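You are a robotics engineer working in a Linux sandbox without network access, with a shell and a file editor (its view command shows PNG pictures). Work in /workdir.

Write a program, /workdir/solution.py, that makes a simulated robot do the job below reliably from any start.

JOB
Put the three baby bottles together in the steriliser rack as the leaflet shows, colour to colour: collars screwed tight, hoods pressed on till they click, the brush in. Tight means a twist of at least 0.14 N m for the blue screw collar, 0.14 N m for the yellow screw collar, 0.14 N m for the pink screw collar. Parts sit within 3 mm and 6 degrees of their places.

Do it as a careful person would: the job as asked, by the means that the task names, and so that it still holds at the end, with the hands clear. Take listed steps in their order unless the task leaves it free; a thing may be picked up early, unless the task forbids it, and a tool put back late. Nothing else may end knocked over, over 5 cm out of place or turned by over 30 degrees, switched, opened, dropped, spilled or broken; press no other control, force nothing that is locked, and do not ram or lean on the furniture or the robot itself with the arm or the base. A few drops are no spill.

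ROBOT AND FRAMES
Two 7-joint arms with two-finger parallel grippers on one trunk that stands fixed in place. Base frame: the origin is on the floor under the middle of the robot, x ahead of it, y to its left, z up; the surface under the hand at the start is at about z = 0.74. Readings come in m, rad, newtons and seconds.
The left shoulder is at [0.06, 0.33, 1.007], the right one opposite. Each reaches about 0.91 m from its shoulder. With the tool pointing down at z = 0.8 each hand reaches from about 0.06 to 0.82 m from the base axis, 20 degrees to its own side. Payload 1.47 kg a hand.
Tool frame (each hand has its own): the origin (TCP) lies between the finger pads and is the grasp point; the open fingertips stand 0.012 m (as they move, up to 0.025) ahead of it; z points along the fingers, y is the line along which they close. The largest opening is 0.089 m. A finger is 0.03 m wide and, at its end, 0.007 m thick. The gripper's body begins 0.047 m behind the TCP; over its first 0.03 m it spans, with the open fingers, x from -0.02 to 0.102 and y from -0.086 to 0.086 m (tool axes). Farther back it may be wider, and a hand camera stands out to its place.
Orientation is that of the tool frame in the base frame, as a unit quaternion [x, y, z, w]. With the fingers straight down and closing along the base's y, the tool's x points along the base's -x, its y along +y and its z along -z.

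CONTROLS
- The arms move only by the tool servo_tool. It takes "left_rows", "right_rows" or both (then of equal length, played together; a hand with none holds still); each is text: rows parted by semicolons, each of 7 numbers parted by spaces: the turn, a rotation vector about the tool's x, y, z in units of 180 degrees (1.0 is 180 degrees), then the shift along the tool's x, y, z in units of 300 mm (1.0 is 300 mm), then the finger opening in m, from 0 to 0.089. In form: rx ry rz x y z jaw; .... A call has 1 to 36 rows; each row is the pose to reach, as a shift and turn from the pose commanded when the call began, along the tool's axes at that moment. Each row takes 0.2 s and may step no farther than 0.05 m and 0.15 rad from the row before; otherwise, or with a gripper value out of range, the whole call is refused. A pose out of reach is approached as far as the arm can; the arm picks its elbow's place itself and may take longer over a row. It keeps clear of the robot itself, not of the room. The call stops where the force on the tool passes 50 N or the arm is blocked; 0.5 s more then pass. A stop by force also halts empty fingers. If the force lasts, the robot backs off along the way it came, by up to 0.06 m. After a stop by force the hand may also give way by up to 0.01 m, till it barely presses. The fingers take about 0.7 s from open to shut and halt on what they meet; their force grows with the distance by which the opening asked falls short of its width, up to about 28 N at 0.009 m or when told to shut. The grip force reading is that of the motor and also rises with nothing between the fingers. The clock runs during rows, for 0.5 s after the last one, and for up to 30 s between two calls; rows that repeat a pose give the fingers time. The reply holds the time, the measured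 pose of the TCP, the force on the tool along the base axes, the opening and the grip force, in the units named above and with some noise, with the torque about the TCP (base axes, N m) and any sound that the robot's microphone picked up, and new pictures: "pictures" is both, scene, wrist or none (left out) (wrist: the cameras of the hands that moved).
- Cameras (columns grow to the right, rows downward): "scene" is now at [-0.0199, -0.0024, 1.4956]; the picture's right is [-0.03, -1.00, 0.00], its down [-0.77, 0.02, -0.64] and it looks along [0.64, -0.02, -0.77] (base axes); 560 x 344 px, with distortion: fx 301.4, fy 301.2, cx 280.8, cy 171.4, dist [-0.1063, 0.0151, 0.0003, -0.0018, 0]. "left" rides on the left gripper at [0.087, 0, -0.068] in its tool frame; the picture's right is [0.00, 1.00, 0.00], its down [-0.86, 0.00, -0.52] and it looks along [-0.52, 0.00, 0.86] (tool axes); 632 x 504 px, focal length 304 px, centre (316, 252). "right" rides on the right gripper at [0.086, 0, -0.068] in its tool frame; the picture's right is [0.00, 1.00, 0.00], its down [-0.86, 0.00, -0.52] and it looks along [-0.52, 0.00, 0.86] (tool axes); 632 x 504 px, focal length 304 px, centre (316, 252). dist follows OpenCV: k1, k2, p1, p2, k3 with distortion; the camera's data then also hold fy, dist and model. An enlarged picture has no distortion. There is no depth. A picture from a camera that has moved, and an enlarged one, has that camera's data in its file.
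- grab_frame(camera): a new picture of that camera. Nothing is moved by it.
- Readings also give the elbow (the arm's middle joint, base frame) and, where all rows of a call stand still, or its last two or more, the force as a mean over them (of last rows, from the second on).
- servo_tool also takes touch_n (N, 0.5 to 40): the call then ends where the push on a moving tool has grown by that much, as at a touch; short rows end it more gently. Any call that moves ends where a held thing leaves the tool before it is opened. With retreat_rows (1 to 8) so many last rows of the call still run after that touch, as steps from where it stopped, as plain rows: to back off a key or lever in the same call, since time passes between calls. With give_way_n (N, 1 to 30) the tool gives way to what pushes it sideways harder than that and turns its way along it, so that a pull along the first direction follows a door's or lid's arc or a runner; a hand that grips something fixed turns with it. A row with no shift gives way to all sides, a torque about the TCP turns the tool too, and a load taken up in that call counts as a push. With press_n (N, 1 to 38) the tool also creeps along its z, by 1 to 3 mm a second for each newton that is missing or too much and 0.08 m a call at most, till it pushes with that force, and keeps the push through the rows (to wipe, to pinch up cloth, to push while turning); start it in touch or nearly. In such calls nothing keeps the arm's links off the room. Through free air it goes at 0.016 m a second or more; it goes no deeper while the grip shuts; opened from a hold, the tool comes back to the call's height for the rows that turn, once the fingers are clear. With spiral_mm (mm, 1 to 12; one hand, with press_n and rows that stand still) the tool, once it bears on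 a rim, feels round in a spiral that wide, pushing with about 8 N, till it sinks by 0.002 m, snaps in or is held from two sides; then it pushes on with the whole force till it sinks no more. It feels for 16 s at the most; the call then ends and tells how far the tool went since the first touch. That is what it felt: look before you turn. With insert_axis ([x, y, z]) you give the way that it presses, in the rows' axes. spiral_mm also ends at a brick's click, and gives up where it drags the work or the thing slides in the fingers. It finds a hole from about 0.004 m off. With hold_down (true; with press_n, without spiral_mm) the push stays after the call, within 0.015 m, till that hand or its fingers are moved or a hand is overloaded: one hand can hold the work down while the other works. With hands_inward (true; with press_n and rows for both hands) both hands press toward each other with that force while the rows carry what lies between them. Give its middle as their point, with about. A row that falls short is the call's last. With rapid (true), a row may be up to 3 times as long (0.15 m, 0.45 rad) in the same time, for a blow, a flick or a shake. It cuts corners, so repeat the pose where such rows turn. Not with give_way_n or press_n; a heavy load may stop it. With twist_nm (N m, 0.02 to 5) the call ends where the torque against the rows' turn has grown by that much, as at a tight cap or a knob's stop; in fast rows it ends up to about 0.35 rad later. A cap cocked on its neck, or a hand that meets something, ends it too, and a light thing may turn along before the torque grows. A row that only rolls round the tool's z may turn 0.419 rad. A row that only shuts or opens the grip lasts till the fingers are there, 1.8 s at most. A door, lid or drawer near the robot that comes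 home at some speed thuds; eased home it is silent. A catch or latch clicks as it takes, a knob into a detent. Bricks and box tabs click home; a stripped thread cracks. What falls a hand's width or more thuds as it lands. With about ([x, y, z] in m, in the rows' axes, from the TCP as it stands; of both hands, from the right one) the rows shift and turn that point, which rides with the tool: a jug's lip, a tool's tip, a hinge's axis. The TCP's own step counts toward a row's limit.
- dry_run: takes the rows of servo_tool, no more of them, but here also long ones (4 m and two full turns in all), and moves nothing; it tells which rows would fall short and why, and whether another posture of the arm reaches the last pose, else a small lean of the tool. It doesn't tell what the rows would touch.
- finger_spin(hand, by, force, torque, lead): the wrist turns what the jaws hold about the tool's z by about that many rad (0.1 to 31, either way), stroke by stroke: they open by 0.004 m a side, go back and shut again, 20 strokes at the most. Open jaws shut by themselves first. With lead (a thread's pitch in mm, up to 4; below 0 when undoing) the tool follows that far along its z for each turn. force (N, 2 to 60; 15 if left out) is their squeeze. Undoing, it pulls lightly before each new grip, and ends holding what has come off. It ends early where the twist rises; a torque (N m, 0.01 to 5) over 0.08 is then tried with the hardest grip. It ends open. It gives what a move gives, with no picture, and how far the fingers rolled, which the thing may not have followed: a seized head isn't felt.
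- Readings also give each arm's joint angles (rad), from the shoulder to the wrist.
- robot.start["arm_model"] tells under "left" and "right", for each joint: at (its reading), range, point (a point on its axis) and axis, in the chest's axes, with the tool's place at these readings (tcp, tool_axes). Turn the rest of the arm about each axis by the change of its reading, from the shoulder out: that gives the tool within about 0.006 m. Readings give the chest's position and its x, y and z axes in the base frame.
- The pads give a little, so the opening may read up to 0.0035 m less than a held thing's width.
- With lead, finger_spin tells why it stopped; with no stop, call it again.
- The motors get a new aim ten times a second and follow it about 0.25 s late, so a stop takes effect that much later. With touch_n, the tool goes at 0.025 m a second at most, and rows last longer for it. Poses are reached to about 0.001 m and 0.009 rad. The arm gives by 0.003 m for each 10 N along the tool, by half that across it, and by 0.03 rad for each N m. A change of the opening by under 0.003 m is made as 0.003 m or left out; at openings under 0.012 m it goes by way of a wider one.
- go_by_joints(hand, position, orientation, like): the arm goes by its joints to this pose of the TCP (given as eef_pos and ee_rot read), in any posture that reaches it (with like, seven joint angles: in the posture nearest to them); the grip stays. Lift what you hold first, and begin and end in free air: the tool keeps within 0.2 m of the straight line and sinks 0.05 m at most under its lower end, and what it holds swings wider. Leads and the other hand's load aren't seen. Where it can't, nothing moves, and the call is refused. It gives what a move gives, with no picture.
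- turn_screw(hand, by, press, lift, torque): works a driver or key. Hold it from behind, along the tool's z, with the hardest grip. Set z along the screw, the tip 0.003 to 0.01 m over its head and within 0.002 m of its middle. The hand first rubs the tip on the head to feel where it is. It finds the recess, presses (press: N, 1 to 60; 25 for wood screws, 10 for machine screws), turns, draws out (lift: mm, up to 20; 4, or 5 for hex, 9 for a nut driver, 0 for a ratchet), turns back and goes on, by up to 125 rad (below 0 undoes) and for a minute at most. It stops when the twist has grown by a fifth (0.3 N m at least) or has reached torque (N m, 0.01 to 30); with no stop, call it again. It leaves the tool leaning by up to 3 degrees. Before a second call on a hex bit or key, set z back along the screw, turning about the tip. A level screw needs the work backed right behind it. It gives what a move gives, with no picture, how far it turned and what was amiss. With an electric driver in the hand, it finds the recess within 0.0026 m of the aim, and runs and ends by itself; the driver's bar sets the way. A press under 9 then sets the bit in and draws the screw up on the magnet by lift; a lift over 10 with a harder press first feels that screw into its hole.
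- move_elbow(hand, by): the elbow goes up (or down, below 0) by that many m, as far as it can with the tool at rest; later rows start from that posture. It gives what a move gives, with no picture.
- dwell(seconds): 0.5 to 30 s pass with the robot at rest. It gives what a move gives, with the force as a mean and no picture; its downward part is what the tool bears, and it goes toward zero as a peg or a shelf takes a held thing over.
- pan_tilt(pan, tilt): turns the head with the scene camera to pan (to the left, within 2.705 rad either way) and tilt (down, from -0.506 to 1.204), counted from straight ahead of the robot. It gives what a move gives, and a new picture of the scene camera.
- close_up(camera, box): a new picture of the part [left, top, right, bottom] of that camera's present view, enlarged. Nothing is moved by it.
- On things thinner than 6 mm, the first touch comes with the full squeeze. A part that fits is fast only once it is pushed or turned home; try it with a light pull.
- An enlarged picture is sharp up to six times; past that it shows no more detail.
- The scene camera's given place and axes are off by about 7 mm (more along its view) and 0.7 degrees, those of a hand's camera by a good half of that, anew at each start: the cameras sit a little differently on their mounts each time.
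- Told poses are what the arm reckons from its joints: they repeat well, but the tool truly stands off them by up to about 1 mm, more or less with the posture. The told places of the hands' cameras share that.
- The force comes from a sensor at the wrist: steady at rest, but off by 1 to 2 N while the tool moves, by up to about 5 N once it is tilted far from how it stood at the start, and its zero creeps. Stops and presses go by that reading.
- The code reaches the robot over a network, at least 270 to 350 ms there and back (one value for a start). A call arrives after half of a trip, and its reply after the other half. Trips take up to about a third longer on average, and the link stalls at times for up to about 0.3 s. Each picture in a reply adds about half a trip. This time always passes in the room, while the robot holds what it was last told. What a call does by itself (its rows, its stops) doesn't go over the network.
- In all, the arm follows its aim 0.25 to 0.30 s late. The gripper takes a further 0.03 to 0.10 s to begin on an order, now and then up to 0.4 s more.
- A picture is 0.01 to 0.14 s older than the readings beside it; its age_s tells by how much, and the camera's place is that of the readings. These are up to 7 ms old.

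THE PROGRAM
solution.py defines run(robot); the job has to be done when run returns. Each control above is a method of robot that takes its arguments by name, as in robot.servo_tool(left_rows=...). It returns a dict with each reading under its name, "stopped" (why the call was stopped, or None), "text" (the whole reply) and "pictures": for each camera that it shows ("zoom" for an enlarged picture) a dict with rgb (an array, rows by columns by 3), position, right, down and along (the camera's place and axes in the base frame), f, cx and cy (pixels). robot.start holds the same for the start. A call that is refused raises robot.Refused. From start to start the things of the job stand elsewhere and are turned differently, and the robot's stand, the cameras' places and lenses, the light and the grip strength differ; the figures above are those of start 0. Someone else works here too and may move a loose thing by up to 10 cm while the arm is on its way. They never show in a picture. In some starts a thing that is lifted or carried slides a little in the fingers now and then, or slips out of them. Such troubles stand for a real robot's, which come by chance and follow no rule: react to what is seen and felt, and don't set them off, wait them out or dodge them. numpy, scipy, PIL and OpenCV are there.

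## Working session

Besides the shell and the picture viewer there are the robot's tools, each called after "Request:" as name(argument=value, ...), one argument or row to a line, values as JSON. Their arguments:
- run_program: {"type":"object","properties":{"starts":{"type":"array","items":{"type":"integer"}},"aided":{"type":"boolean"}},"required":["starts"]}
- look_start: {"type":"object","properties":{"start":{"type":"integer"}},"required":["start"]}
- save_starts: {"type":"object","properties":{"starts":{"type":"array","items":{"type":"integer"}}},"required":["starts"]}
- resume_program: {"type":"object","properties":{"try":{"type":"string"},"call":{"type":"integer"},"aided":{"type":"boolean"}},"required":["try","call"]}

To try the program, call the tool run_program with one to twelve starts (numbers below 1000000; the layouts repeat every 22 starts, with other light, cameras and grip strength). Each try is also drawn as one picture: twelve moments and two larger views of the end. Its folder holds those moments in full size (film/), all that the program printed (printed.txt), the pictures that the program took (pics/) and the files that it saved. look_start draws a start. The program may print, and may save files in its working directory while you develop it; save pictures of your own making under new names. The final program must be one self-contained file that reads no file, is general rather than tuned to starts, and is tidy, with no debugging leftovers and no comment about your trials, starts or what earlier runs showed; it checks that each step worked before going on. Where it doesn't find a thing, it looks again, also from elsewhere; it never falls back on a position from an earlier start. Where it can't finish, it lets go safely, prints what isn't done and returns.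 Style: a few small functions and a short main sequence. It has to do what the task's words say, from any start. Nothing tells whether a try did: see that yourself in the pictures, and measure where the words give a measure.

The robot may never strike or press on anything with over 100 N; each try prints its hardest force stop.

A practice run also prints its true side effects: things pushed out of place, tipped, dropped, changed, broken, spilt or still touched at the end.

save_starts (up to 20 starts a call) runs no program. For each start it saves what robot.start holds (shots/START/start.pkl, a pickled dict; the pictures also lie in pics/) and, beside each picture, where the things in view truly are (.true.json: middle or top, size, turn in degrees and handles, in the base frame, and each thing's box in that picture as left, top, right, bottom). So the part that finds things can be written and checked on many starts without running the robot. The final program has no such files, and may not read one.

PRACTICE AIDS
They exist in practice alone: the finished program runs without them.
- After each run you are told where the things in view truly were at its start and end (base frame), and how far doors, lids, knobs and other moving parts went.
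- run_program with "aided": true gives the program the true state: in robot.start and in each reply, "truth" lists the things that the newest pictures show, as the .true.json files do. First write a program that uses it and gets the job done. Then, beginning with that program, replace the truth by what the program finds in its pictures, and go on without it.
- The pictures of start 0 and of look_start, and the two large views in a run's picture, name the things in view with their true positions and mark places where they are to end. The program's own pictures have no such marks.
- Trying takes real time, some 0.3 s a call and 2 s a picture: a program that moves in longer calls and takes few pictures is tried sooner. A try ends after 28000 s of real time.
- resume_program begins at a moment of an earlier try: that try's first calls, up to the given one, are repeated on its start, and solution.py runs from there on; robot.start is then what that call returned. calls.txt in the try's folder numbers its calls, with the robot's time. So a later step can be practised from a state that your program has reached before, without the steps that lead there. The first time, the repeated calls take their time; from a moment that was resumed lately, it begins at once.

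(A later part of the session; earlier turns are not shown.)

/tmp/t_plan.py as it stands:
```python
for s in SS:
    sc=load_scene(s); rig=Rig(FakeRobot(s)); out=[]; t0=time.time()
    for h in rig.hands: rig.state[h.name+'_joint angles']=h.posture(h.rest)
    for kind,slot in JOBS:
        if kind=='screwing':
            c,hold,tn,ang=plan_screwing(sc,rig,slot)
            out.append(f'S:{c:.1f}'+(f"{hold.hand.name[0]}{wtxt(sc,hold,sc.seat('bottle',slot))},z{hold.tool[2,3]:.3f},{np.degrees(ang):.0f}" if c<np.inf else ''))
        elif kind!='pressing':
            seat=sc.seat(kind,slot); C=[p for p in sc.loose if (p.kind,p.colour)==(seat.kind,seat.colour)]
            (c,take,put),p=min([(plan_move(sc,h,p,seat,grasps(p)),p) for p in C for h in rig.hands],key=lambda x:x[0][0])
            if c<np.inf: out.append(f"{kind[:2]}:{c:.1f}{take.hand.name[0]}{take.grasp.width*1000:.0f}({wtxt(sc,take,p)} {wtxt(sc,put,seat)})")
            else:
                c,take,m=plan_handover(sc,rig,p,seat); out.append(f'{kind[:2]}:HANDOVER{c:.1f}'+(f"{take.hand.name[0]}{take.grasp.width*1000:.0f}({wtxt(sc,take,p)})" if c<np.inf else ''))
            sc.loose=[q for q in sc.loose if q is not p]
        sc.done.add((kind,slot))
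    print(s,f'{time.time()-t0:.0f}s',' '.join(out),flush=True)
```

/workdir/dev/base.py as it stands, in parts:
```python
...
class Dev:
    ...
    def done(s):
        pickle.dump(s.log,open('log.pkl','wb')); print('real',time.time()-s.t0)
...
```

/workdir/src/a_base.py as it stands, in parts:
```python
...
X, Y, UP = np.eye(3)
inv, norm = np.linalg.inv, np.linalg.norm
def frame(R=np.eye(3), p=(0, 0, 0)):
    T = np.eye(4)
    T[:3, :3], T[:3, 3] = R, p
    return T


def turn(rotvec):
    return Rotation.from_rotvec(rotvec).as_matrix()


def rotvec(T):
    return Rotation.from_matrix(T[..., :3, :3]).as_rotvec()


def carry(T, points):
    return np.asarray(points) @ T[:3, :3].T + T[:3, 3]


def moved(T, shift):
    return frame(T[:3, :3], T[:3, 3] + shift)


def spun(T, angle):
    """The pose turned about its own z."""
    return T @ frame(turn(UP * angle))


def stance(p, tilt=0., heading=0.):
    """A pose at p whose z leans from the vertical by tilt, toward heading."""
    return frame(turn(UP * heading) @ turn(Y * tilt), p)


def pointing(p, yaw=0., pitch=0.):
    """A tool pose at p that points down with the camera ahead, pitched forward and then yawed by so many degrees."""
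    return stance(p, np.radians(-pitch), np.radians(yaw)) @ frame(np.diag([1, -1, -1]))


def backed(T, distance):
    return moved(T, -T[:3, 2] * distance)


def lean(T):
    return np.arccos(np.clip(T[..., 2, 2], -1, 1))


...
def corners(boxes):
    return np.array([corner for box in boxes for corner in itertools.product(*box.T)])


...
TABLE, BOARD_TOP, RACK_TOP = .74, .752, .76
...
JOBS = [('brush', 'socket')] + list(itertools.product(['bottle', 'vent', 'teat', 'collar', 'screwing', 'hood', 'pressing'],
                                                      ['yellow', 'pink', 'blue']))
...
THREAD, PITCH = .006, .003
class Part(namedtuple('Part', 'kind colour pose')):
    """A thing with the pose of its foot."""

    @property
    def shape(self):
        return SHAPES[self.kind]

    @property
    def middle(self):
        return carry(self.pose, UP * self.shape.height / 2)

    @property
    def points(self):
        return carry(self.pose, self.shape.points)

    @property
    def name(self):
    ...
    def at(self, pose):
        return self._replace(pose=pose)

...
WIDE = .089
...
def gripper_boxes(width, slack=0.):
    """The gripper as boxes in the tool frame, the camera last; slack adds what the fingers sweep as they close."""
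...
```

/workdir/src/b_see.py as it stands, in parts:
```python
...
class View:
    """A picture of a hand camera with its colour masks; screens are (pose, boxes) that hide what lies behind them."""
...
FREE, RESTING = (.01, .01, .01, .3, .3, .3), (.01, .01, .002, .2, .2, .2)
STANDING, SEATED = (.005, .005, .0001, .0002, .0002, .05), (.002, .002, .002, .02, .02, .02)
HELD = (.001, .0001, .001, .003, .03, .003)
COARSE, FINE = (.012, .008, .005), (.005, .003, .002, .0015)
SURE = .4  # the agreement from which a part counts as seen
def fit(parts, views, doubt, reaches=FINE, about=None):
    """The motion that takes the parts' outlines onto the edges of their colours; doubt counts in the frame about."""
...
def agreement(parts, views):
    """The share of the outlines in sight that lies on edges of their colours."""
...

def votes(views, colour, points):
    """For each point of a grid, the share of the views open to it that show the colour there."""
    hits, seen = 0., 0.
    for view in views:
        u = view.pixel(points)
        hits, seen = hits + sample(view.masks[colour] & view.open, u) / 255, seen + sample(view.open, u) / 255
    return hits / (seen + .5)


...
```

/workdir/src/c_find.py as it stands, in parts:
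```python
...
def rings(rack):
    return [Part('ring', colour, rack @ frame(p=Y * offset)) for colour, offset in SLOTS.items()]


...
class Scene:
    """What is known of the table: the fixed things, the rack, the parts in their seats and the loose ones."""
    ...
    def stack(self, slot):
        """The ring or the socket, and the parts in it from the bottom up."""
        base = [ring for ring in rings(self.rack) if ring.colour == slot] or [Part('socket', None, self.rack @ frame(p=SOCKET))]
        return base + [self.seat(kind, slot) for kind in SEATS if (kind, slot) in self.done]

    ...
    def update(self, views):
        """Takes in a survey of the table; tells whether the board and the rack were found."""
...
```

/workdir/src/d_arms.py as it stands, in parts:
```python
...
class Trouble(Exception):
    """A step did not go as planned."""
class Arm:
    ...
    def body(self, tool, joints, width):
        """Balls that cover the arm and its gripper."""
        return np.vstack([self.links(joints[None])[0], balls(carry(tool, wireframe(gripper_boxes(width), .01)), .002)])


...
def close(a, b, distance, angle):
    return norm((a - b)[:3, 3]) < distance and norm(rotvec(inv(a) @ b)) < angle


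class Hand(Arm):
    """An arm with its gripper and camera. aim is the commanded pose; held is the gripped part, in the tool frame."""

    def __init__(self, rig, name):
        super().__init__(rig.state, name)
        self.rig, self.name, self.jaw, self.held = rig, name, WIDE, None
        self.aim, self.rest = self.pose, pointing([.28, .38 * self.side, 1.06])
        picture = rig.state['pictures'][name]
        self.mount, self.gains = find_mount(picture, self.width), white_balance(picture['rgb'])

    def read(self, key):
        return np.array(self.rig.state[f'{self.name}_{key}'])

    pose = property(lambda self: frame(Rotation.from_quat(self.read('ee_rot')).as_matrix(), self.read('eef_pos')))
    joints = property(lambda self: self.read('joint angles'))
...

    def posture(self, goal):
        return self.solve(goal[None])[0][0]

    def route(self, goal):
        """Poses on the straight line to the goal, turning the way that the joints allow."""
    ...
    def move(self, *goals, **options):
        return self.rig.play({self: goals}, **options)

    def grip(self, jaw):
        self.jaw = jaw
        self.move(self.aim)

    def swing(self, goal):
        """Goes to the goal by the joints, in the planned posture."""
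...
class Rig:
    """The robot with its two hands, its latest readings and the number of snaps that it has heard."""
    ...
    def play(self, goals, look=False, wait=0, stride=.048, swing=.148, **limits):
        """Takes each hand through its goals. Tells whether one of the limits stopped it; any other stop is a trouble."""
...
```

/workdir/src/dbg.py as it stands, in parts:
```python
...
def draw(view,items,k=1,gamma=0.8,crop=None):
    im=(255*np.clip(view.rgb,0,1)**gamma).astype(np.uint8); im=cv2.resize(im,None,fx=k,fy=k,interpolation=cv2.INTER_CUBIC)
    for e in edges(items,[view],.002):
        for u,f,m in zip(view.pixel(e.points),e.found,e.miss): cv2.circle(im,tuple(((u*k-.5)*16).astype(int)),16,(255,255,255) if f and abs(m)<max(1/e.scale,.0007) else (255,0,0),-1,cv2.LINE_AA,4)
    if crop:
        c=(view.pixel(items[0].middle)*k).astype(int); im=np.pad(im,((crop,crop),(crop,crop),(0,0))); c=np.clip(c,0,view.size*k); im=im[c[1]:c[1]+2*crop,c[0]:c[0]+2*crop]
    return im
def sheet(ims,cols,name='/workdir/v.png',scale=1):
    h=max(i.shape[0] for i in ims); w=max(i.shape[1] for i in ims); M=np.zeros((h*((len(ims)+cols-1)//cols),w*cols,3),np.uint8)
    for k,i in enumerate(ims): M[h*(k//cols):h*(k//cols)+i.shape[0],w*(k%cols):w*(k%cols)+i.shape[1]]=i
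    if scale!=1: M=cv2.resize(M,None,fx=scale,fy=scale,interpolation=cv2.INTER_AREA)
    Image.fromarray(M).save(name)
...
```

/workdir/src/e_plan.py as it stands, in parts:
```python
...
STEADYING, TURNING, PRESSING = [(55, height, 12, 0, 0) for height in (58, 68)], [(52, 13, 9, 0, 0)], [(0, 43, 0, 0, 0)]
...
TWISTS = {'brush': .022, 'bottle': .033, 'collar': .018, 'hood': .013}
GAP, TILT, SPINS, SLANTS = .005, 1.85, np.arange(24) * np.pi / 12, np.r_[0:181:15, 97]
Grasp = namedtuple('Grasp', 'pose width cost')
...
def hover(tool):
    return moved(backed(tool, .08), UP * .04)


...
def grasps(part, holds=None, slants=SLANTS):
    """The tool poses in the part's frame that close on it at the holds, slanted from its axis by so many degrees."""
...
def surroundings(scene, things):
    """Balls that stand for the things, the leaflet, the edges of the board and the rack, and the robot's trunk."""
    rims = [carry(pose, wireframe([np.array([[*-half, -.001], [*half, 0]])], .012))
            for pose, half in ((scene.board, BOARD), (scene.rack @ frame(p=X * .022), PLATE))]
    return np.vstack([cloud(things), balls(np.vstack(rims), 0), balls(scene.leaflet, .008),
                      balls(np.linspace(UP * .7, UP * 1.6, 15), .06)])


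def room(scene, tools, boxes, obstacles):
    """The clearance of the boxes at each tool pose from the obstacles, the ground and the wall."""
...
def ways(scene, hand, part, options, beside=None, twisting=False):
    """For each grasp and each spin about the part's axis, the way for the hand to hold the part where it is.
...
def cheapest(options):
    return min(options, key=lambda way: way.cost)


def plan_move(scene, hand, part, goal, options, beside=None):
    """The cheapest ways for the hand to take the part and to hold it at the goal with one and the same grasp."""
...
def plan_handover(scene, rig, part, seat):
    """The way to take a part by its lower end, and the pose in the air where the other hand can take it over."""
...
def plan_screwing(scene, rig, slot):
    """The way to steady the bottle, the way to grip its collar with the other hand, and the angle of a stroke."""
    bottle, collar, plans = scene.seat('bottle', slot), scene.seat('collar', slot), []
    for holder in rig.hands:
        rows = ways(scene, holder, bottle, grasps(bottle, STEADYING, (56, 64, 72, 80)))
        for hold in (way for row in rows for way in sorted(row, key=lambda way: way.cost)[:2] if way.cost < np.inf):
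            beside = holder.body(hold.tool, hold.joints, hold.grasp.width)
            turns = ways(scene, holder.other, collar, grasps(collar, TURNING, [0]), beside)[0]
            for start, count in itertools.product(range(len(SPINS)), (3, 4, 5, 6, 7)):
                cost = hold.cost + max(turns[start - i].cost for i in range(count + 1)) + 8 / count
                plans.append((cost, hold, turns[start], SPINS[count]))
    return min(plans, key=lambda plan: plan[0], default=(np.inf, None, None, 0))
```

```bash
cd /workdir; sed -i 's| + 8 / count| + 16 / count|' src/e_plan.py
(echo "SS=[0,1,10,12,13,18,19,5]"; cat /tmp/t_plan.py) > /tmp/tp1.py; (src/py < /tmp/tp1.py > /tmp/tp1.out 2>&1 &) ; sleep 2
python3 - <<'E'
p='src/d_arms.py'; s=open(p).read()
s=s.replace('''    """An arm with its gripper and camera. aim is the commanded pose; held is the gripped part, in the tool frame."""
''','''    """An arm with its gripper and camera.

    aim and jaw are the commanded pose and opening. held is the carried part in the tool frame, span its width where
    it is gripped, and origin the part as it lay before.
    """
''')
s=s.replace("self.rig, self.name, self.jaw, self.held = rig, name, WIDE, None","self.rig, self.name, self.jaw, self.span, self.held, self.origin = rig, name, WIDE, 0, None, None")
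s=s.replace('''    def posture(self, goal):''','''    def boxes(self):
        """The gripper and what it carries, as boxes in the tool frame."""
        load = [[self.held.points.min(0), self.held.points.max(0)]] if self.held else []
        return np.array([*gripper_boxes(max(self.width, self.jaw)), *load])

    def posture(self, goal):''')
open(p,'w').write(s)
p='src/a_base.py'; s=open(p).read()
s=s.replace('''    @property
    def name(self):''','''    @property
    def top(self):
        return self.points[:, 2].max()

    @property
    def name(self):''')
open(p,'w').write(s)
p='src/b_see.py'; s=open(p).read()
s=s.replace("HELD = (.001, .0001, .001, .003, .03, .003)","HELD, STACKED = (.003, .0002, .003, .005, .08, .005), (.004, .004, .001, .0002, .0002, .03)")
s=s.replace('''def votes(views''','''def track(parts, views, doubt, about=None):
    """The agreement and the motion of the better of a narrow and a wide fit."""
    motions = [fit(parts, views, doubt, reaches, about) for reaches in (FINE, COARSE + FINE)]
    scores = [agreement([part.at(motion @ part.pose) for part in parts], views) for motion in motions]
    return max(scores), motions[scores[1] > scores[0]]


def votes(views''')
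open(p,'w').write(s)
E
cat > src/f_steps.py <<'E'
# ---------------------------------------------------------------- moving and looking

TOUCH, ALOFT = 6, 1.12  # the force that ends a guarded move, and the height at which an arm may swing freely
# Where the left and the right hand look from in a survey: x, y, z, yaw and pitch.
STATIONS = [((.55, .24, 1.03, -90, 0), (.55, -.14, 1.03, 90, 0)), ((.62, .45, 1., 0, 30), (.58, -.06, 1., 0, 30)),
            ((.6, .18, 1., 0, 30), (.63, -.34, 1., 0, 30)), ((.46, .36, 1., 0, 10), (.46, -.24, 1., 0, 10))]
SHIFTS = np.array([[0, 0, 0], [-.04, .04, .03], [.02, -.05, .05], [-.08, 0, .08]])


def survey(scene, rig, attempt, views=()):
    """Looks the table over with both hands, from other places at each attempt."""
    views, shift = list(views), SHIFTS[attempt % len(SHIFTS)]
    for hand in rig.hands:
        hand.jaw = WIDE
    for station in STATIONS:
        rig.play({hand: hand.route(pointing(place[:3] + shift, *place[3:])) for hand, place in zip(rig.hands, station)}, look=True)
        views += [hand.view() for hand in rig.hands]
    if not scene.update(views):
        raise Trouble('the rack is not to be seen')


def raised(poses, level):
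    poses = np.array(poses)
    poses[..., 2, 3] = np.maximum(poses[..., 2, 3], level)
    return poses


def travel(scene, hand, goal, look=False):
    """Takes the hand to the goal over all that stands between, high enough for any loose part wherever it may be."""
    if close(hand.aim, goal, .02, .2):
        return hand.move(goal, look=look)
    path, boxes, other = hand.route(goal), hand.boxes(), hand.other
    obstacles = np.vstack([surroundings(scene, scene.things()[1]), other.body(other.pose, other.joints, other.width)])
    level = max([RACK_TOP] + [part.top for part in scene.loose]) + .02 - (path[:, 2, :3] @ corners(boxes).T).min()
    while level < ALOFT and room(scene, raised(path, level), boxes, obstacles).min() < .025:
        level += .015
    path = raised(path, level)
    hand.move(path[0], *path, path[-1], goal, look=look)
    if not close(hand.pose, goal, .004, .04) or np.abs(hand.joints - hand.posture(goal)).max() > 1.5:
        start, end = (frame(pose[:3, :3], [np.clip(pose[0, 3], .42, .56), pose[1, 3], ALOFT]) for pose in (hand.aim, goal))
        hand.move(raised(hand.aim, level), start)
        hand.swing(end)
        hand.move(path[-1], path[-1], goal, look=look)
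        if not close(hand.pose, goal, .004, .04):
            raise Trouble(f'the {hand.name} hand falls short')


def park(scene, hand):
    if not close(hand.aim, hand.rest, .02, .2):
        travel(scene, hand, hand.rest)


def creep(hand, *goals, look=False):
    """Moves slowly where nothing should be touched."""
    if hand.move(*goals, look=look, touch_n=TOUCH):
        raise Trouble(f'something is in the way of the {hand.name} hand')


def view_of(scene, hand, part):
    """The hand's newest picture, with all that may hide the part as screens."""
    view, (own, rest) = hand.view(), scene.things(part)
    things = [thing for thing in own if thing.top < part.middle[2]]
    things += [thing for thing in rest if norm(thing.middle - part.middle) < .16]
    things += [hand.held.at(view.tool @ hand.held.pose)] if hand.held else []
    view.screens += [(thing.pose, thing.box) for thing in things] + [(hand.other.pose, gripper_boxes(hand.other.width))]
    return view


def sight(parts, views, doubt):
    """The motion that takes the parts to where the views show them."""
    score, motion = track(parts, views, doubt)
    if score < SURE:
        raise Trouble(f'the {parts[0].name} is not where it was')
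    return motion


def measure(hand):
    """Finds how the carried part sits in the fingers, which squash it if it is soft."""
    view, squash = hand.view(), np.clip((hand.width + .001) / hand.span, .75, 1)
    part = hand.held.at(view.tool @ np.diag([1, squash, 1, 1]) @ hand.held.pose)
    score, motion = track([part], [view], HELD, view.tool)
    if score > max(SURE, agreement([part], [view]) + .03):
        hand.held = part.at(inv(view.tool) @ motion @ view.tool @ hand.held.pose)


# ---------------------------------------------------------------- taking and putting

SHORT = {'vent': .012, 'teat': .017}  # how far over their seats these parts may stop; they drop in when let go
NUDGES = .0015 * np.array([0 * X, X, -X, Y, -Y])


def reach(scene, way, part, doubt):
    """Brings the fingers to the part, steering by two looks at it, and returns the part as it was seen."""
    hand, grasp, views = way.hand, inv(part.pose) @ way.tool, []
    hand.span, hand.jaw = way.grasp.width, way.grasp.width and way.grasp.width + 2 * GAP
    travel(scene, hand, hover(way.tool), look=True)
    for back in (.045, .035):
        views.append(view_of(scene, hand, part))
        part = part.at(sight([part], views, doubt) @ part.pose)
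        sight([part], views[-1:], doubt)
        creep(hand, backed(part.pose @ grasp, back), look=len(views) == 1)
    if hand.move(part.pose @ grasp, touch_n=TOUCH):
        if not close(hand.pose, part.pose @ grasp, .005, .1):
            raise Trouble(f'the fingers cannot get at the {part.name}')
        hand.move(backed(hand.aim, .002))
    return part


def grab(scene, way, part, doubt):
    """Closes the fingers on the part and returns it in the tool frame."""
    hand, part = way.hand, reach(scene, way, part, doubt)
    hand.grip(0)
    if not .6 * hand.span < hand.width < hand.span + .004:
        raise Trouble(f'the fingers missed the {part.name}')
    return part.at(inv(hand.pose) @ part.pose)


def let_go(hand):
    """Opens the fingers and draws back, ending with a picture."""
    hand.grip(min(max(hand.span, hand.width) + 2 * GAP, WIDE))
    hand.held = None
    hand.move(backed(hand.aim, .02), backed(hand.aim, .05), hover(hand.aim), stride=.025, look=True)


def take(scene, way, part):
    hand = way.hand
    park(scene, hand.other)
    hand.held, hand.origin = grab(scene, way, part, STANDING if part.flat else RESTING), part
    scene.loose = [other for other in scene.loose if other is not part]
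    hand.move(moved(hand.aim, UP * .05), stride=.02, look=True)
    measure(hand)


def holding(scene, hand, goal):
    """The best way to hold the carried part at the goal."""
    grasp = Grasp(inv(hand.held.pose), hand.span, 0)
    return cheapest(ways(scene, hand, goal, [grasp], twisting=goal.kind in TWISTS)[0])


def hand_over(scene, giver, meeting, seat):
    """Passes the carried part to the other hand, which takes it by its upper end."""
    taker = giver.other
    travel(scene, giver, feasible(holding(scene, giver, meeting), meeting).tool, look=True)
    measure(giver)
    part, beside = giver.held.at(giver.pose @ giver.held.pose), giver.body(giver.pose, giver.joints, giver.span)
    way = feasible(plan_move(scene, taker, part, seat, grasps(part, slants=SLANTS[:5]), beside)[1], part)
    taker.held, taker.origin, giver.held = grab(scene, way, part, SEATED), giver.origin, None
    let_go(giver)
    park(scene, giver)
    taker.move(taker.aim, look=True)
    measure(taker)


def aligned(tool, held, goal):
    """The tool pose nearest to this one that brings the carried part onto the goal's axis and foot."""
    axes = (tool @ held.pose)[:3, :3]
    return frame(turn(np.cross(axes[:, 2], goal[:3, 2])) @ axes, goal[:3, 3]) @ inv(held.pose)


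def line_up(scene, hand, tool, seat, slot, rise):
    """Steers the carried part to just over the stack by two looks, and returns the tool pose for the seat."""
    travel(scene, hand, moved(backed(tool, .045), UP * (rise + .03)), look=True)
    views = []
    for last in (False, True):
        measure(hand)
        marks = rings(scene.rack) if seat.kind == 'brush' else scene.stack(slot)[-1:]
        views.append(view_of(scene, hand, marks[len(marks) // 2]))
        motion = sight(marks, views, STACKED)
        foot = carry(motion, scene.seat(seat.kind, slot).pose[:3, 3])
        scene.rack = moved(scene.rack, (foot - scene.seat(seat.kind, slot).pose[:3, 3]) * [1, 1, 0])
        tool = aligned(tool, hand.held, scene.seat(seat.kind, slot).pose)
        creep(hand, moved(tool, UP * rise), look=not last)
    return tool


def sink(hand, tool, twist):
    """Lowers the carried part till it bears, twisting to and fro over the last stretch; tells how far short it stops."""
    goal, heights = tool @ hand.held.pose, np.arange(twist, -.0041, -.0015)
    swings = itertools.cycle(np.array([0, 1, 2, 1, 0, -1, -2, -1]) * (.135 if twist else 0))
    hand.move(*[moved(spun(goal, swing), UP * height) @ inv(hand.held.pose) for height, swing in zip(heights, swings)], touch_n=TOUCH)
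    return (hand.pose - tool)[2, 3]


def put(scene, hand, kind, slot):
    """Sets the carried part into its seat and lets go."""
    seat = scene.seat(kind, slot)
    tool = feasible(holding(scene, hand, seat), seat).tool
    rise = max(part.top for part in scene.stack(slot)) - seat.pose[2, 3] + .01
    for nudge in NUDGES:
        tool = line_up(scene, hand, tool, seat, slot, rise)
        if sink(hand, moved(tool, nudge), TWISTS.get(kind, 0)) < SHORT.get(kind, .004):
            scene.done.add((kind, slot))
            return let_go(hand)
        hand.move(moved(hand.aim, UP * (rise - (hand.aim - tool)[2, 3])), stride=.01)
    raise Trouble(f'the {seat.name} does not go in')


def inspect(scene, hand, kind, slot):
    """Checks that the part just let go of sits in its place; one that sits askew counts as loose again."""
    seat = scene.seat(kind, slot)
    motion = sight([seat], [view_of(scene, hand, seat)], SEATED)


def feasible(way, part):
    if way is None or way.cost == np.inf:
        raise Trouble(f'there is no way to handle the {part.name}')
    return way


# ---------------------------------------------------------------- the steps of the leaflet

TIGHT, MOST_TURNS = .24, 3.5  # the twist aimed at in N m, and more turns than a collar ever needs


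def assemble(scene, rig, kind, slot):
    """Brings a loose part to its seat, from hand to hand if no one grasp will do."""
    seat, snaps = scene.seat(kind, slot), rig.snaps
    parts = [part for part in scene.loose if part.name == seat.name]
    if not parts:
        raise Trouble(f'no {seat.name} is to be seen')
    plans = [(*plan_move(scene, hand, part, seat, grasps(part))[:2], None, part) for part in parts for hand in rig.hands]
    if min(plan[0] for plan in plans) == np.inf:
        plans = [(*plan_handover(scene, rig, part, seat), part) for part in parts]
    cost, way, meeting, part = min(plans, key=lambda plan: plan[0])
    hand = feasible(way if cost < np.inf else None, part).hand
    take(scene, way, part)
    if meeting:
        hand_over(scene, hand, meeting, seat)
        hand = hand.other
    put(scene, hand, kind, slot)
    if kind == 'hood' and rig.snaps > snaps:
        scene.done.add(('pressing', slot))
    inspect(scene, hand, kind, slot)


def threaded(tool, angle):
    """The pose of a tool that points down, once it has turned with a collar by the angle."""
    return moved(spun(tool, angle), -UP * PITCH * angle / (2 * np.pi))


def stroke(hand, angle):
    """Turns the gripped collar by the angle at most, in short steps once it resists; tells whether it is tight."""
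    start, zero = hand.aim, hand.read('moment')[2]
    for _ in range(30):
        twist, left = hand.read('moment')[2] - zero, angle - rotvec(inv(start) @ hand.aim)[2]
        if twist > TIGHT or left < .03:
            break
        hand.move(threaded(hand.aim, .05 if twist > .08 else left), swing=.13, twist_nm=.08)
    return twist > TIGHT


def screw(scene, rig, slot):
    """Tightens a collar stroke by stroke while the other hand steadies the bottle."""
    bottle, collar = scene.seat('bottle', slot), scene.seat('collar', slot)
    cost, hold, way, angle = plan_screwing(scene, rig, slot)
    hand = feasible(way if cost < np.inf else None, collar).hand
    park(scene, hand)
    grab(scene, hold, bottle, STACKED)
    grab(scene, way, collar, STACKED)
    start = hand.aim
    for turned in np.arange(angle, MOST_TURNS * 2 * np.pi, angle):
        if stroke(hand, angle):
            break
        hand.grip(hand.span + 2 * GAP)
        hand.move(moved(start, -UP * min(THREAD, PITCH * turned / (2 * np.pi))))
        hand.grip(0)
    else:
        raise Trouble(f'the {collar.name} does not get tight')
    scene.done.add(('screwing', slot))
    let_go(hand)
    inspect(scene, hand, 'collar', slot)
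    park(scene, hand)
    let_go(hold.hand)


def press(scene, rig, slot):
    """Pushes a hood down with the shut fingers till it is heard to snap on."""
    hood, snaps = scene.seat('hood', slot), rig.snaps
    way = feasible(cheapest(way for hand in rig.hands for way in ways(scene, hand, hood, grasps(hood, PRESSING, [0]))[0]), hood)
    park(scene, way.hand.other)
    reach(scene, way, hood, STACKED)
    for force in (24, 32):
        if rig.snaps == snaps:
            way.hand.move(way.hand.aim, wait=14, press_n=force)
    way.hand.move(moved(way.hand.aim, UP * .05), stride=.02)
    if rig.snaps == snaps:
        raise Trouble(f'the {hood.name} does not click')
    scene.done.add(('pressing', slot))


def set_down(scene, hand):
    """Puts the carried part back where it lay, or else on a free place before the board."""
    spots = [hand.held.at(stance([.36, y * hand.side, TABLE])) for y in (.1, .2, .3)]
    free = [spot for spot in spots if all(norm(spot.middle - part.middle) > .08 for part in scene.loose)]
    for goal in [hand.origin] + free:
        way = holding(scene, hand, goal)
        if way.cost < np.inf:
            travel(scene, hand, moved(way.tool, UP * .05))
            hand.move(moved(way.tool, -UP * .004), touch_n=TOUCH)
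            scene.loose.append(goal)
            break
    let_go(hand)


def withdraw(scene, rig):
    """Frees both hands, the empty and the upper one first, and parks them."""
    for hand in sorted(rig.hands, key=lambda hand: (bool(hand.held), -hand.aim[2, 3])):
        if hand.held and hand.width > .004:
            set_down(scene, hand)
        elif not close(hand.aim, hand.rest, .02, .2) and (hand.jaw == 0 or hand.aim[2, 3] < .98):
            let_go(hand)
        hand.held = None
        park(scene, hand)


def next_job(scene, failures):
    """The job to do now: of the leaflet's first unfinished step, the one that has failed least."""
    left = [job for job in JOBS if job not in scene.done]
    return min((job for job in left if job[0] == left[0][0]), key=failures.count, default=None)


def perform(scene, rig, kind, slot):
    if kind == 'screwing':
        screw(scene, rig, slot)
    elif kind == 'pressing':
        press(scene, rig, slot)
    else:
        assemble(scene, rig, kind, slot)


def run(robot):
    rig, scene, failures, known = Rig(robot), Scene(), [], False
    while (job := next_job(scene, failures)) and failures.count(job) < 5:
        try:
            if not known:
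                survey(scene, rig, len(failures), [] if failures else [hand.view() for hand in rig.hands])
                known = True
            else:
                perform(scene, rig, *job)
        except Trouble as trouble:
            print(f'{job[0]} ({job[1]}): {trouble}')
            failures.append(job)
            known = False
            if scene.rack is not None:
                withdraw(scene, rig)
    for hand in rig.hands:
        park(scene, hand)
    print('Not done:', ', '.join(f'{kind} ({slot})' for kind, slot in JOBS if (kind, slot) not in scene.done) or 'nothing')
E
ls runs/026_start7/pics | head; cat runs/026_start7/calls.txt | tail -5; df -h /workdir | tail -1; python3 -c "
import pickle
L=pickle.load(open('/workdir/runs/016_start7/log.pkl','rb')); print(L[1]['truth'][:2])"
```

```text
122 215.9 s servo_tool
123 217.1 s servo_tool
124 218.4 s servo_tool
125 219.6 s servo_tool
126 220.9 s servo_tool
/dev/vda        252G  2.0G   80G   3% /
[{'name': 'blue baby bottle', 'centre': [0.727, -0.112, 0.808], 'size': [0.055, 0.055, 0.112], 'yaw': -14.0, 'tilt': 0, 'foot_top_z': [0.752, 0.864]}, {'name': 'rubber teat', 'centre': [0.544, 0.103, 0.897], 'size': [0.04, 0.04, 0.042], 'yaw': -158.0, 'tilt': 0, 'foot_top_z': [0.876, 0.918]}]ls: cannot access 'runs/026_start7/pics': No such file or directory
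```

```bash
cd /workdir; cat > src/spy.py <<'E'


# ================= development only
import glob, os, pickle, time, traceback
np.set_printoptions(precision=4, suppress=True, linewidth=200)
class Spy:
    def __init__(s, robot):
        s.r, s.n, s.start, s.Refused, s.last, s.truth = robot, 0, robot.start, robot.Refused, robot.start, {}
        s.log = open('trace.txt', 'w'); s.t0 = time.time()
    def __getattr__(s, name):
        def f(**k):
            r = getattr(s.r, name)(**k); s.n += 1; s.last = r
            extra = ' | '.join(l for l in r['text'].split('\n') if 'joints allow' not in l and not l.startswith(('left_', 'right_', 'clock', 'chest', 'head', 'truth')))
            hs = [h for h in ('left', 'right') if h + '_rows' in k or k.get('hand') == h]
            a = {x: (v.count(';') + 1 if x.endswith('rows') else v) for x, v in k.items() if x not in ('position', 'orientation', 'like') and v != 'none'}
            s.log.write(f"#{s.n} t={r['clock']} real={time.time()-s.t0:.0f} {name[:5]} {a} " + ' '.join(f"p={r[h+'_eef_pos']} F={r[h+'_ft_force']} M={r[h+'_moment']} w={r[h+'_grip_width']} g={r[h+'_finger_force']} q={np.round(r[h+'_joint angles'],2).tolist()}" for h in hs) + f" {extra[:260]}\n"); s.log.flush()
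            return r
        return f
SPY = None; RESUME = None; FITS = 0; STOP = globals().get('STOP')
def say(*a):
    print(*a, flush=True); SPY.log.write('    ' + ' '.join(map(str, a)) + '\n'); SPY.log.flush()
_View = View.__init__
def _view(self, picture, tcp, width, mount, gains):
    _View(self, picture, tcp, width, mount, gains)
    os.makedirs('v', exist_ok=True); self.file = os.path.abspath(f"v/{SPY.n:04d}_{int(abs(tcp[1])*1e4)}.pkl")
    self.truth = SPY.last.get('truth')
    pickle.dump(({**picture, 'rgb': cv2.imencode('.png', picture['rgb'])[1]}, tcp, width, mount, gains, self.truth), open(self.file, 'wb'))
View.__init__ = _view
KINDS = {'bottle': 'bottle', 'collar': 'collar', 'hood': 'hood', 'tube': 'vent', 'teat': 'teat', 'brush': 'brush'}
def versus(part, truth):
    T = [t for t in truth or [] if KINDS.get(t['name'].split()[-1]) == part.kind]
    if not T: return ''
    t = min(T, key=lambda t: norm(part.middle - t['centre']))
    return f"err={np.round((part.middle - t['centre'])*1000,1)} tilt {np.degrees(lean(part.pose)):.1f}/{t.get('tilt')}"
_track = track
def track(parts, views, doubt, about=None):
    global FITS
    score, motion = _track(parts, views, doubt, about); FITS += 1; p = parts[len(parts) // 2]; q = p.at(motion @ p.pose)
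    pickle.dump(([tuple(x) for x in parts], [(v.file, v.screens) for v in views], doubt, about, motion, score), open(f'v/fit{FITS:03d}.pkl', 'wb'))
    SPY.log.write(f"      fit{FITS} {'held ' if about is not None else ''}{p.name} n={len(views)} was={agreement(parts, views):.2f} score={score:.2f} d={np.round((q.middle-p.middle)*1000,1)} rot={np.degrees(norm(np.cross(p.pose[:3,2],q.pose[:3,2]))):.1f} {versus(q, views[-1].truth)}\n")
    return score, motion
_Rig = Rig.__init__
def _rig(self, robot):
    if RESUME is None: return _Rig(self, robot)
    class R: start = RESUME['start']
    _Rig(self, R); self.robot, self.state = robot, robot.start
    for h, d in zip(self.hands, RESUME['hands']): h.__dict__.update(d)
Rig.__init__ = _rig
_survey = survey; _perform = perform; _run = run; _withdraw = withdraw
def survey(scene, rig, attempt, *a):
    global RESUME
    if RESUME is not None and not RESUME.get('used'):
        RESUME['used'] = True; scene.board, scene.rack, scene.leaflet, scene.done, L = RESUME['scene']; scene.loose = [Part(*p) for p in L]; return
    _survey(scene, rig, attempt, *a)
    say(f'survey #{SPY.n} rack', scene.rack[:3, 3], len(scene.loose), 'loose;', len(scene.done), 'done')
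    for p in scene.loose: SPY.log.write(f'      {p.name} {p.middle} tilt {np.degrees(lean(p.pose)):.0f}\n')
def perform(scene, rig, kind, slot):
    pickle.dump(dict(start=RESUME['start'] if RESUME else SPY.start, n=SPY.n, clock=rig.state['clock'], pos=rig.state['left_eef_pos'] + rig.state['right_eef_pos'],
                     scene=(scene.board, scene.rack, scene.leaflet, set(scene.done), [tuple(p) for p in scene.loose]),
                     hands=[dict(aim=h.aim, jaw=h.jaw, span=h.span) for h in rig.hands]), open(f'ck_{SPY.n:04d}.pkl', 'wb'))
    if STOP and kind == STOP: raise SystemExit
    say(f"== {kind} {slot} #{SPY.n} t={rig.state['clock']} real={time.time()-SPY.t0:.0f}")
    try: _perform(scene, rig, kind, slot)
    except Trouble as t:
        SPY.log.write(f'    TROUBLE {t}\n' + ''.join(traceback.format_tb(t.__traceback__)[-3:])); raise
_feasible = feasible
def feasible(way, part):
    w = _feasible(way, part)
    SPY.log.write(f'      way {w.hand.name} cost={w.cost:.1f} w={w.grasp.width:.3f} slant={180-np.degrees(lean(w.grasp.pose)):.0f} tilt={180-np.degrees(lean(w.tool)):.0f} p={w.tool[:3,3]} q={np.round(w.joints,2)}\n')
    return w
def run(robot):
    global SPY, RESUME
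    SPY = Spy(robot)
    if 'arm_model' not in robot.start:
        s = robot.start
        for f in sorted(glob.glob('/workdir/runs/*/ck_*.pkl'), key=os.path.getmtime)[::-1]:
            c = pickle.load(open(f, 'rb'))
            if abs(c['clock'] - s['clock']) < .5 and np.abs(np.subtract(c['pos'], s['left_eef_pos'] + s['right_eef_pos'])).max() < .002: RESUME = c; break
        SPY.n = RESUME['n']; print('resumed', f)
        if not s.get('pictures'): s['pictures'] = RESUME['start']['pictures']
    try: _run(SPY)
    except SystemExit: pass
    print(f'real {time.time()-SPY.t0:.0f} s, sim {SPY.last["clock"]} s')
E
cat > src/build <<'E'
#!/bin/bash
# build            -> clean solution.py ;  build dev [python lines] -> with the dev harness
cd /workdir; python3 - "$@" <<'P'
import glob,sys
s='\n\n\n'.join(open(f).read().strip('\n') for f in sorted(glob.glob('src/[a-z]_*.py')))+'\n'
if len(sys.argv)>1: s+='\n'+'\n'.join(sys.argv[2:])+'\n'+open('src/spy.py').read()
compile(s,'solution.py','exec'); open('solution.py','w').write(s); print(s.count('\n'),'lines')
P
E
chmod +x src/build
cat > src/py <<'E'
#!/bin/bash
cd /workdir; (for f in src/[a-z]_*.py src/dbg.py; do cat $f; echo; done; cat -) > /tmp/run_$$.py; python3 /tmp/run_$$.py; rm /tmp/run_$$.py
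E
cat >> src/dbg.py <<'E'
def load_view(f,screens=None):
    p,tcp,w,m,g,tr=pickle.load(open(f,'rb')); v=View({**p,'rgb':cv2.imdecode(p['rgb'],1)},tcp,w,m,g); v.truth=tr
    if screens: v.screens=screens
    return v
def load_fit(run,n):
    P,V,doubt,about,motion,score=pickle.load(open(f'/workdir/runs/{run}/v/fit{n:03d}.pkl','rb'))
    return [Part(*p) for p in P],[load_view(*v) for v in V],doubt,about,motion,score
def show_fits(run,ns,cols=4,scale=.6):
    ims=[]
    for n in ns:
        P,V,doubt,about,motion,score=load_fit(run,n); im=draw(V[-1],[p.at(motion@p.pose) for p in P])
        cv2.putText(im,f'{n} {P[0].name} {score:.2f}',(5,28),0,1,(0,0,0),4); cv2.putText(im,f'{n} {P[0].name} {score:.2f}',(5,28),0,1,(255,255,0),2); ims.append(im)
    sheet(ims,cols,scale=scale)
E
src/build dev "STOP='vent'"; cat /tmp/tp1.out
```

```text
1343 lines
```

Request:
run_program(
  starts=[2,7],
  aided=true,
)

```text
start 2: the program crashed; ended at 50 s after 6 calls; force stops 0; side effects: none; picture: runs/027_start2/film.png
truly, at the start (base frame, m): blue baby bottle middle [0.689, -0.193, 0.808], turned -36.0 degrees; vent tube middle [0.649, 0.195, 0.766], turned -152.0 degrees; rubber teat middle [0.733, 0.28, 0.773], turned -160.0 degrees; yellow baby bottle middle [0.723, 0.193, 0.808], turned -90.0 degrees; vent tube middle [0.673, 0.339, 0.766], turned -145.0 degrees; rubber teat middle [0.439, 0.337, 0.767], turned -26.0 degrees; pink baby bottle middle [0.712, -0.37, 0.808], turned -145.0 degrees; vent tube middle [0.609, 0.409, 0.777], turned -6.0 degrees; rubber teat middle [0.722, -0.012, 0.773], turned 123.0 degrees; teat brush middle [0.757, -0.099, 0.808], turned -32.0 degrees; blue screw collar middle [0.446, -0.248, 0.763], turned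 -90.0 degrees; blue bottle hood middle [0.723, 0.093, 0.773], turned 90.0 degrees; yellow screw collar middle [0.463, -0.162, 0.766], turned 94.0 degrees; yellow bottle hood middle [0.443, -0.364, 0.769], turned 23.0 degrees; pink screw collar middle [0.443, -0.023, 0.762], turned -105.0 degrees; pink bottle hood middle [0.789, 0.356, 0.77], turned 171.0 degrees
truly, at the end (base frame, m): blue baby bottle middle [0.689, -0.193, 0.808], turned -36.0 degrees; vent tube middle [0.649, 0.195, 0.766], turned -152.0 degrees; rubber teat middle [0.733, 0.28, 0.773], turned -160.0 degrees; yellow baby bottle middle [0.723, 0.193, 0.808], turned -90.0 degrees; vent tube middle [0.673, 0.339, 0.766], turned -145.0 degrees; rubber teat middle [0.439, 0.337, 0.767], turned -26.0 degrees; pink baby bottle middle [0.712, -0.37, 0.808], turned -145.0 degrees; vent tube middle [0.609, 0.409, 0.777], turned -6.0 degrees; rubber teat middle [0.722, -0.012, 0.773], turned 123.0 degrees; teat brush middle [0.757, -0.099, 0.808], turned -32.0 degrees; blue screw collar middle [0.446, -0.248, 0.763], turned -90.0 degrees; blue bottle hood middle [0.723, 0.093, 0.773], turned 90.0 degrees; yellow screw collar middle [0.463, -0.162, 0.766], turned 94.0 degrees; yellow bottle hood middle [0.443, -0.364, 0.769], turned 23.0 degrees; pink screw collar middle [0.443, -0.023, 0.762], turned -105.0 degrees; pink bottle hood middle [0.789, 0.356, 0.77], turned 171.0 degrees
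survey #4 rack [0.5425 0.0036 0.76  ] 16 loose; 0 done
== brush socket #4 t=15.6 real=50
Traceback (most recent call last):
  File "solution.py", line 1341, in run
    try: _run(SPY)
         ~~~~^^^^^
  File "solution.py", line 1249, in run
    perform(scene, rig, *job)
    ~~~~~~~^^^^^^^^^^^^^^^^^^
  File "solution.py", line 1323, in perform
    try: _perform(scene, rig, kind, slot)
         ~~~~~~~~^^^^^^^^^^^^^^^^^^^^^^^^
  File "solution.py", line 1238, in perform
    assemble(scene, rig, kind, slot)
    ~~~~~~~~^^^^^^^^^^^^^^^^^^^^^^^^
  File "solution.py", line 1136, in assemble
    take(scene, way, part)
    ~~~~^^^^^^^^^^^^^^^^^^
  File "solution.py", line 1038, in take
    hand.held, hand.origin = grab(scene, way, part, STANDING if part.flat else RESTING), part
                             ~~~~^^^^^^^^^^^^^^^^^^^^^^^^^^^^^^^^^^^^^^^^^^^^^^^^^^^^^^
  File "solution.py", line 1021, in grab
    hand, part = way.hand, reach(scene, way, part, doubt)
                           ~~~~~^^^^^^^^^^^^^^^^^^^^^^^^^
  File "solution.py", line 1009, in reach
    part = part.at(sight([part], views, doubt) @ part.pose)
                   ~~~~~^^^^^^^^^^^^^^^^^^^^^^
  File "solution.py", line 981, in sight
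    score, motion = track(parts, views, doubt)
                    ~~~~~^^^^^^^^^^^^^^^^^^^^^
  File "solution.py", line 1298, in track
    score, motion = _track(parts, views, doubt, about); FITS += 1; p = parts[len(parts) // 2]; q = p.at(motion @ p.pose)
                    ~~~~~~^^^^^^^^^^^^^^^^^^^^^^^^^^^^
  File "solution.py", line 386, in track
    return max(scores), motions[scores[1] > scores[0]]
                        ~~~~~~~^^^^^^^^^^^^^^^^^^^^^^^
TypeError: list indices must be integers or slices, not numpy.bool

start 7: the program crashed; ended at 48 s after 6 calls; force stops 0; side effects: none; picture: runs/027_start7/film.png
truly, at the start (base frame, m): blue baby bottle middle [0.727, -0.112, 0.808], turned -14.0 degrees; vent tube middle [0.706, 0.464, 0.766], turned 96.0 degrees; rubber teat middle [0.491, 0.338, 0.773], turned -165.0 degrees; yellow baby bottle middle [0.693, 0.088, 0.808], turned 15.0 degrees; vent tube middle [0.642, 0.311, 0.766], turned 127.0 degrees; rubber teat middle [0.569, 0.275, 0.773], turned 83.0 degrees; pink baby bottle middle [0.697, -0.246, 0.808], turned 79.0 degrees; vent tube middle [0.451, 0.074, 0.777], turned -28.0 degrees; rubber teat middle [0.681, 0.381, 0.773], turned 15.0 degrees; teat brush middle [0.723, 0.023, 0.808], turned 90.0 degrees; blue screw collar middle [0.469, -0.133, 0.766], turned 142.0 degrees; blue bottle hood middle [0.759, 0.384, 0.773], turned 32.0 degrees; yellow screw collar middle [0.516, -0.263, 0.766], turned 84.0 degrees; yellow bottle hood middle [0.609, -0.294, 0.773], turned 117.0 degrees; pink screw collar middle [0.608, -0.092, 0.766], turned 90.0 degrees; pink bottle hood middle [0.442, 0.19, 0.769], turned -2.0 degrees
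truly, at the end (base frame, m): blue baby bottle middle [0.727, -0.112, 0.808], turned -14.0 degrees; vent tube middle [0.706, 0.464, 0.766], turned 96.0 degrees; rubber teat middle [0.491, 0.338, 0.773], turned -165.0 degrees; yellow baby bottle middle [0.693, 0.088, 0.808], turned 15.0 degrees; vent tube middle [0.642, 0.311, 0.766], turned 127.0 degrees; rubber teat middle [0.569, 0.275, 0.773], turned 83.0 degrees; pink baby bottle middle [0.697, -0.246, 0.808], turned 79.0 degrees; vent tube middle [0.451, 0.074, 0.777], turned -28.0 degrees; rubber teat middle [0.681, 0.381, 0.773], turned 15.0 degrees; teat brush middle [0.723, 0.023, 0.808], turned 90.0 degrees; blue screw collar middle [0.469, -0.133, 0.766], turned 142.0 degrees; blue bottle hood middle [0.759, 0.384, 0.773], turned 32.0 degrees; yellow screw collar middle [0.516, -0.263, 0.766], turned 84.0 degrees; yellow bottle hood middle [0.609, -0.294, 0.773], turned 117.0 degrees; pink screw collar middle [0.608, -0.092, 0.766], turned 90.0 degrees; pink bottle hood middle [0.442, 0.19, 0.769], turned -2.0 degrees
survey #4 rack [0.5424 0.1035 0.76  ] 16 loose; 0 done
== brush socket #4 t=15.4 real=46
Traceback (most recent call last):
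  File "solution.py", line 1341, in run
    try: _run(SPY)
         ~~~~^^^^^
  File "solution.py", line 1249, in run
    perform(scene, rig, *job)
    ~~~~~~~^^^^^^^^^^^^^^^^^^
  File "solution.py", line 1323, in perform
    try: _perform(scene, rig, kind, slot)
         ~~~~~~~~^^^^^^^^^^^^^^^^^^^^^^^^
  File "solution.py", line 1238, in perform
    assemble(scene, rig, kind, slot)
    ~~~~~~~~^^^^^^^^^^^^^^^^^^^^^^^^
  File "solution.py", line 1136, in assemble
    take(scene, way, part)
    ~~~~^^^^^^^^^^^^^^^^^^
  File "solution.py", line 1038, in take
    hand.held, hand.origin = grab(scene, way, part, STANDING if part.flat else RESTING), part
                             ~~~~^^^^^^^^^^^^^^^^^^^^^^^^^^^^^^^^^^^^^^^^^^^^^^^^^^^^^^
  File "solution.py", line 1021, in grab
    hand, part = way.hand, reach(scene, way, part, doubt)
                           ~~~~~^^^^^^^^^^^^^^^^^^^^^^^^^
  File "solution.py", line 1009, in reach
    part = part.at(sight([part], views, doubt) @ part.pose)
                   ~~~~~^^^^^^^^^^^^^^^^^^^^^^
  File "solution.py", line 981, in sight
    score, motion = track(parts, views, doubt)
                    ~~~~~^^^^^^^^^^^^^^^^^^^^^
  File "solution.py", line 1298, in track
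    score, motion = _track(parts, views, doubt, about); FITS += 1; p = parts[len(parts) // 2]; q = p.at(motion @ p.pose)
                    ~~~~~~^^^^^^^^^^^^^^^^^^^^^^^^^^^^
  File "solution.py", line 386, in track
    return max(scores), motions[scores[1] > scores[0]]
                        ~~~~~~~^^^^^^^^^^^^^^^^^^^^^^^
TypeError: list indices must be integers or slices, not numpy.bool
```

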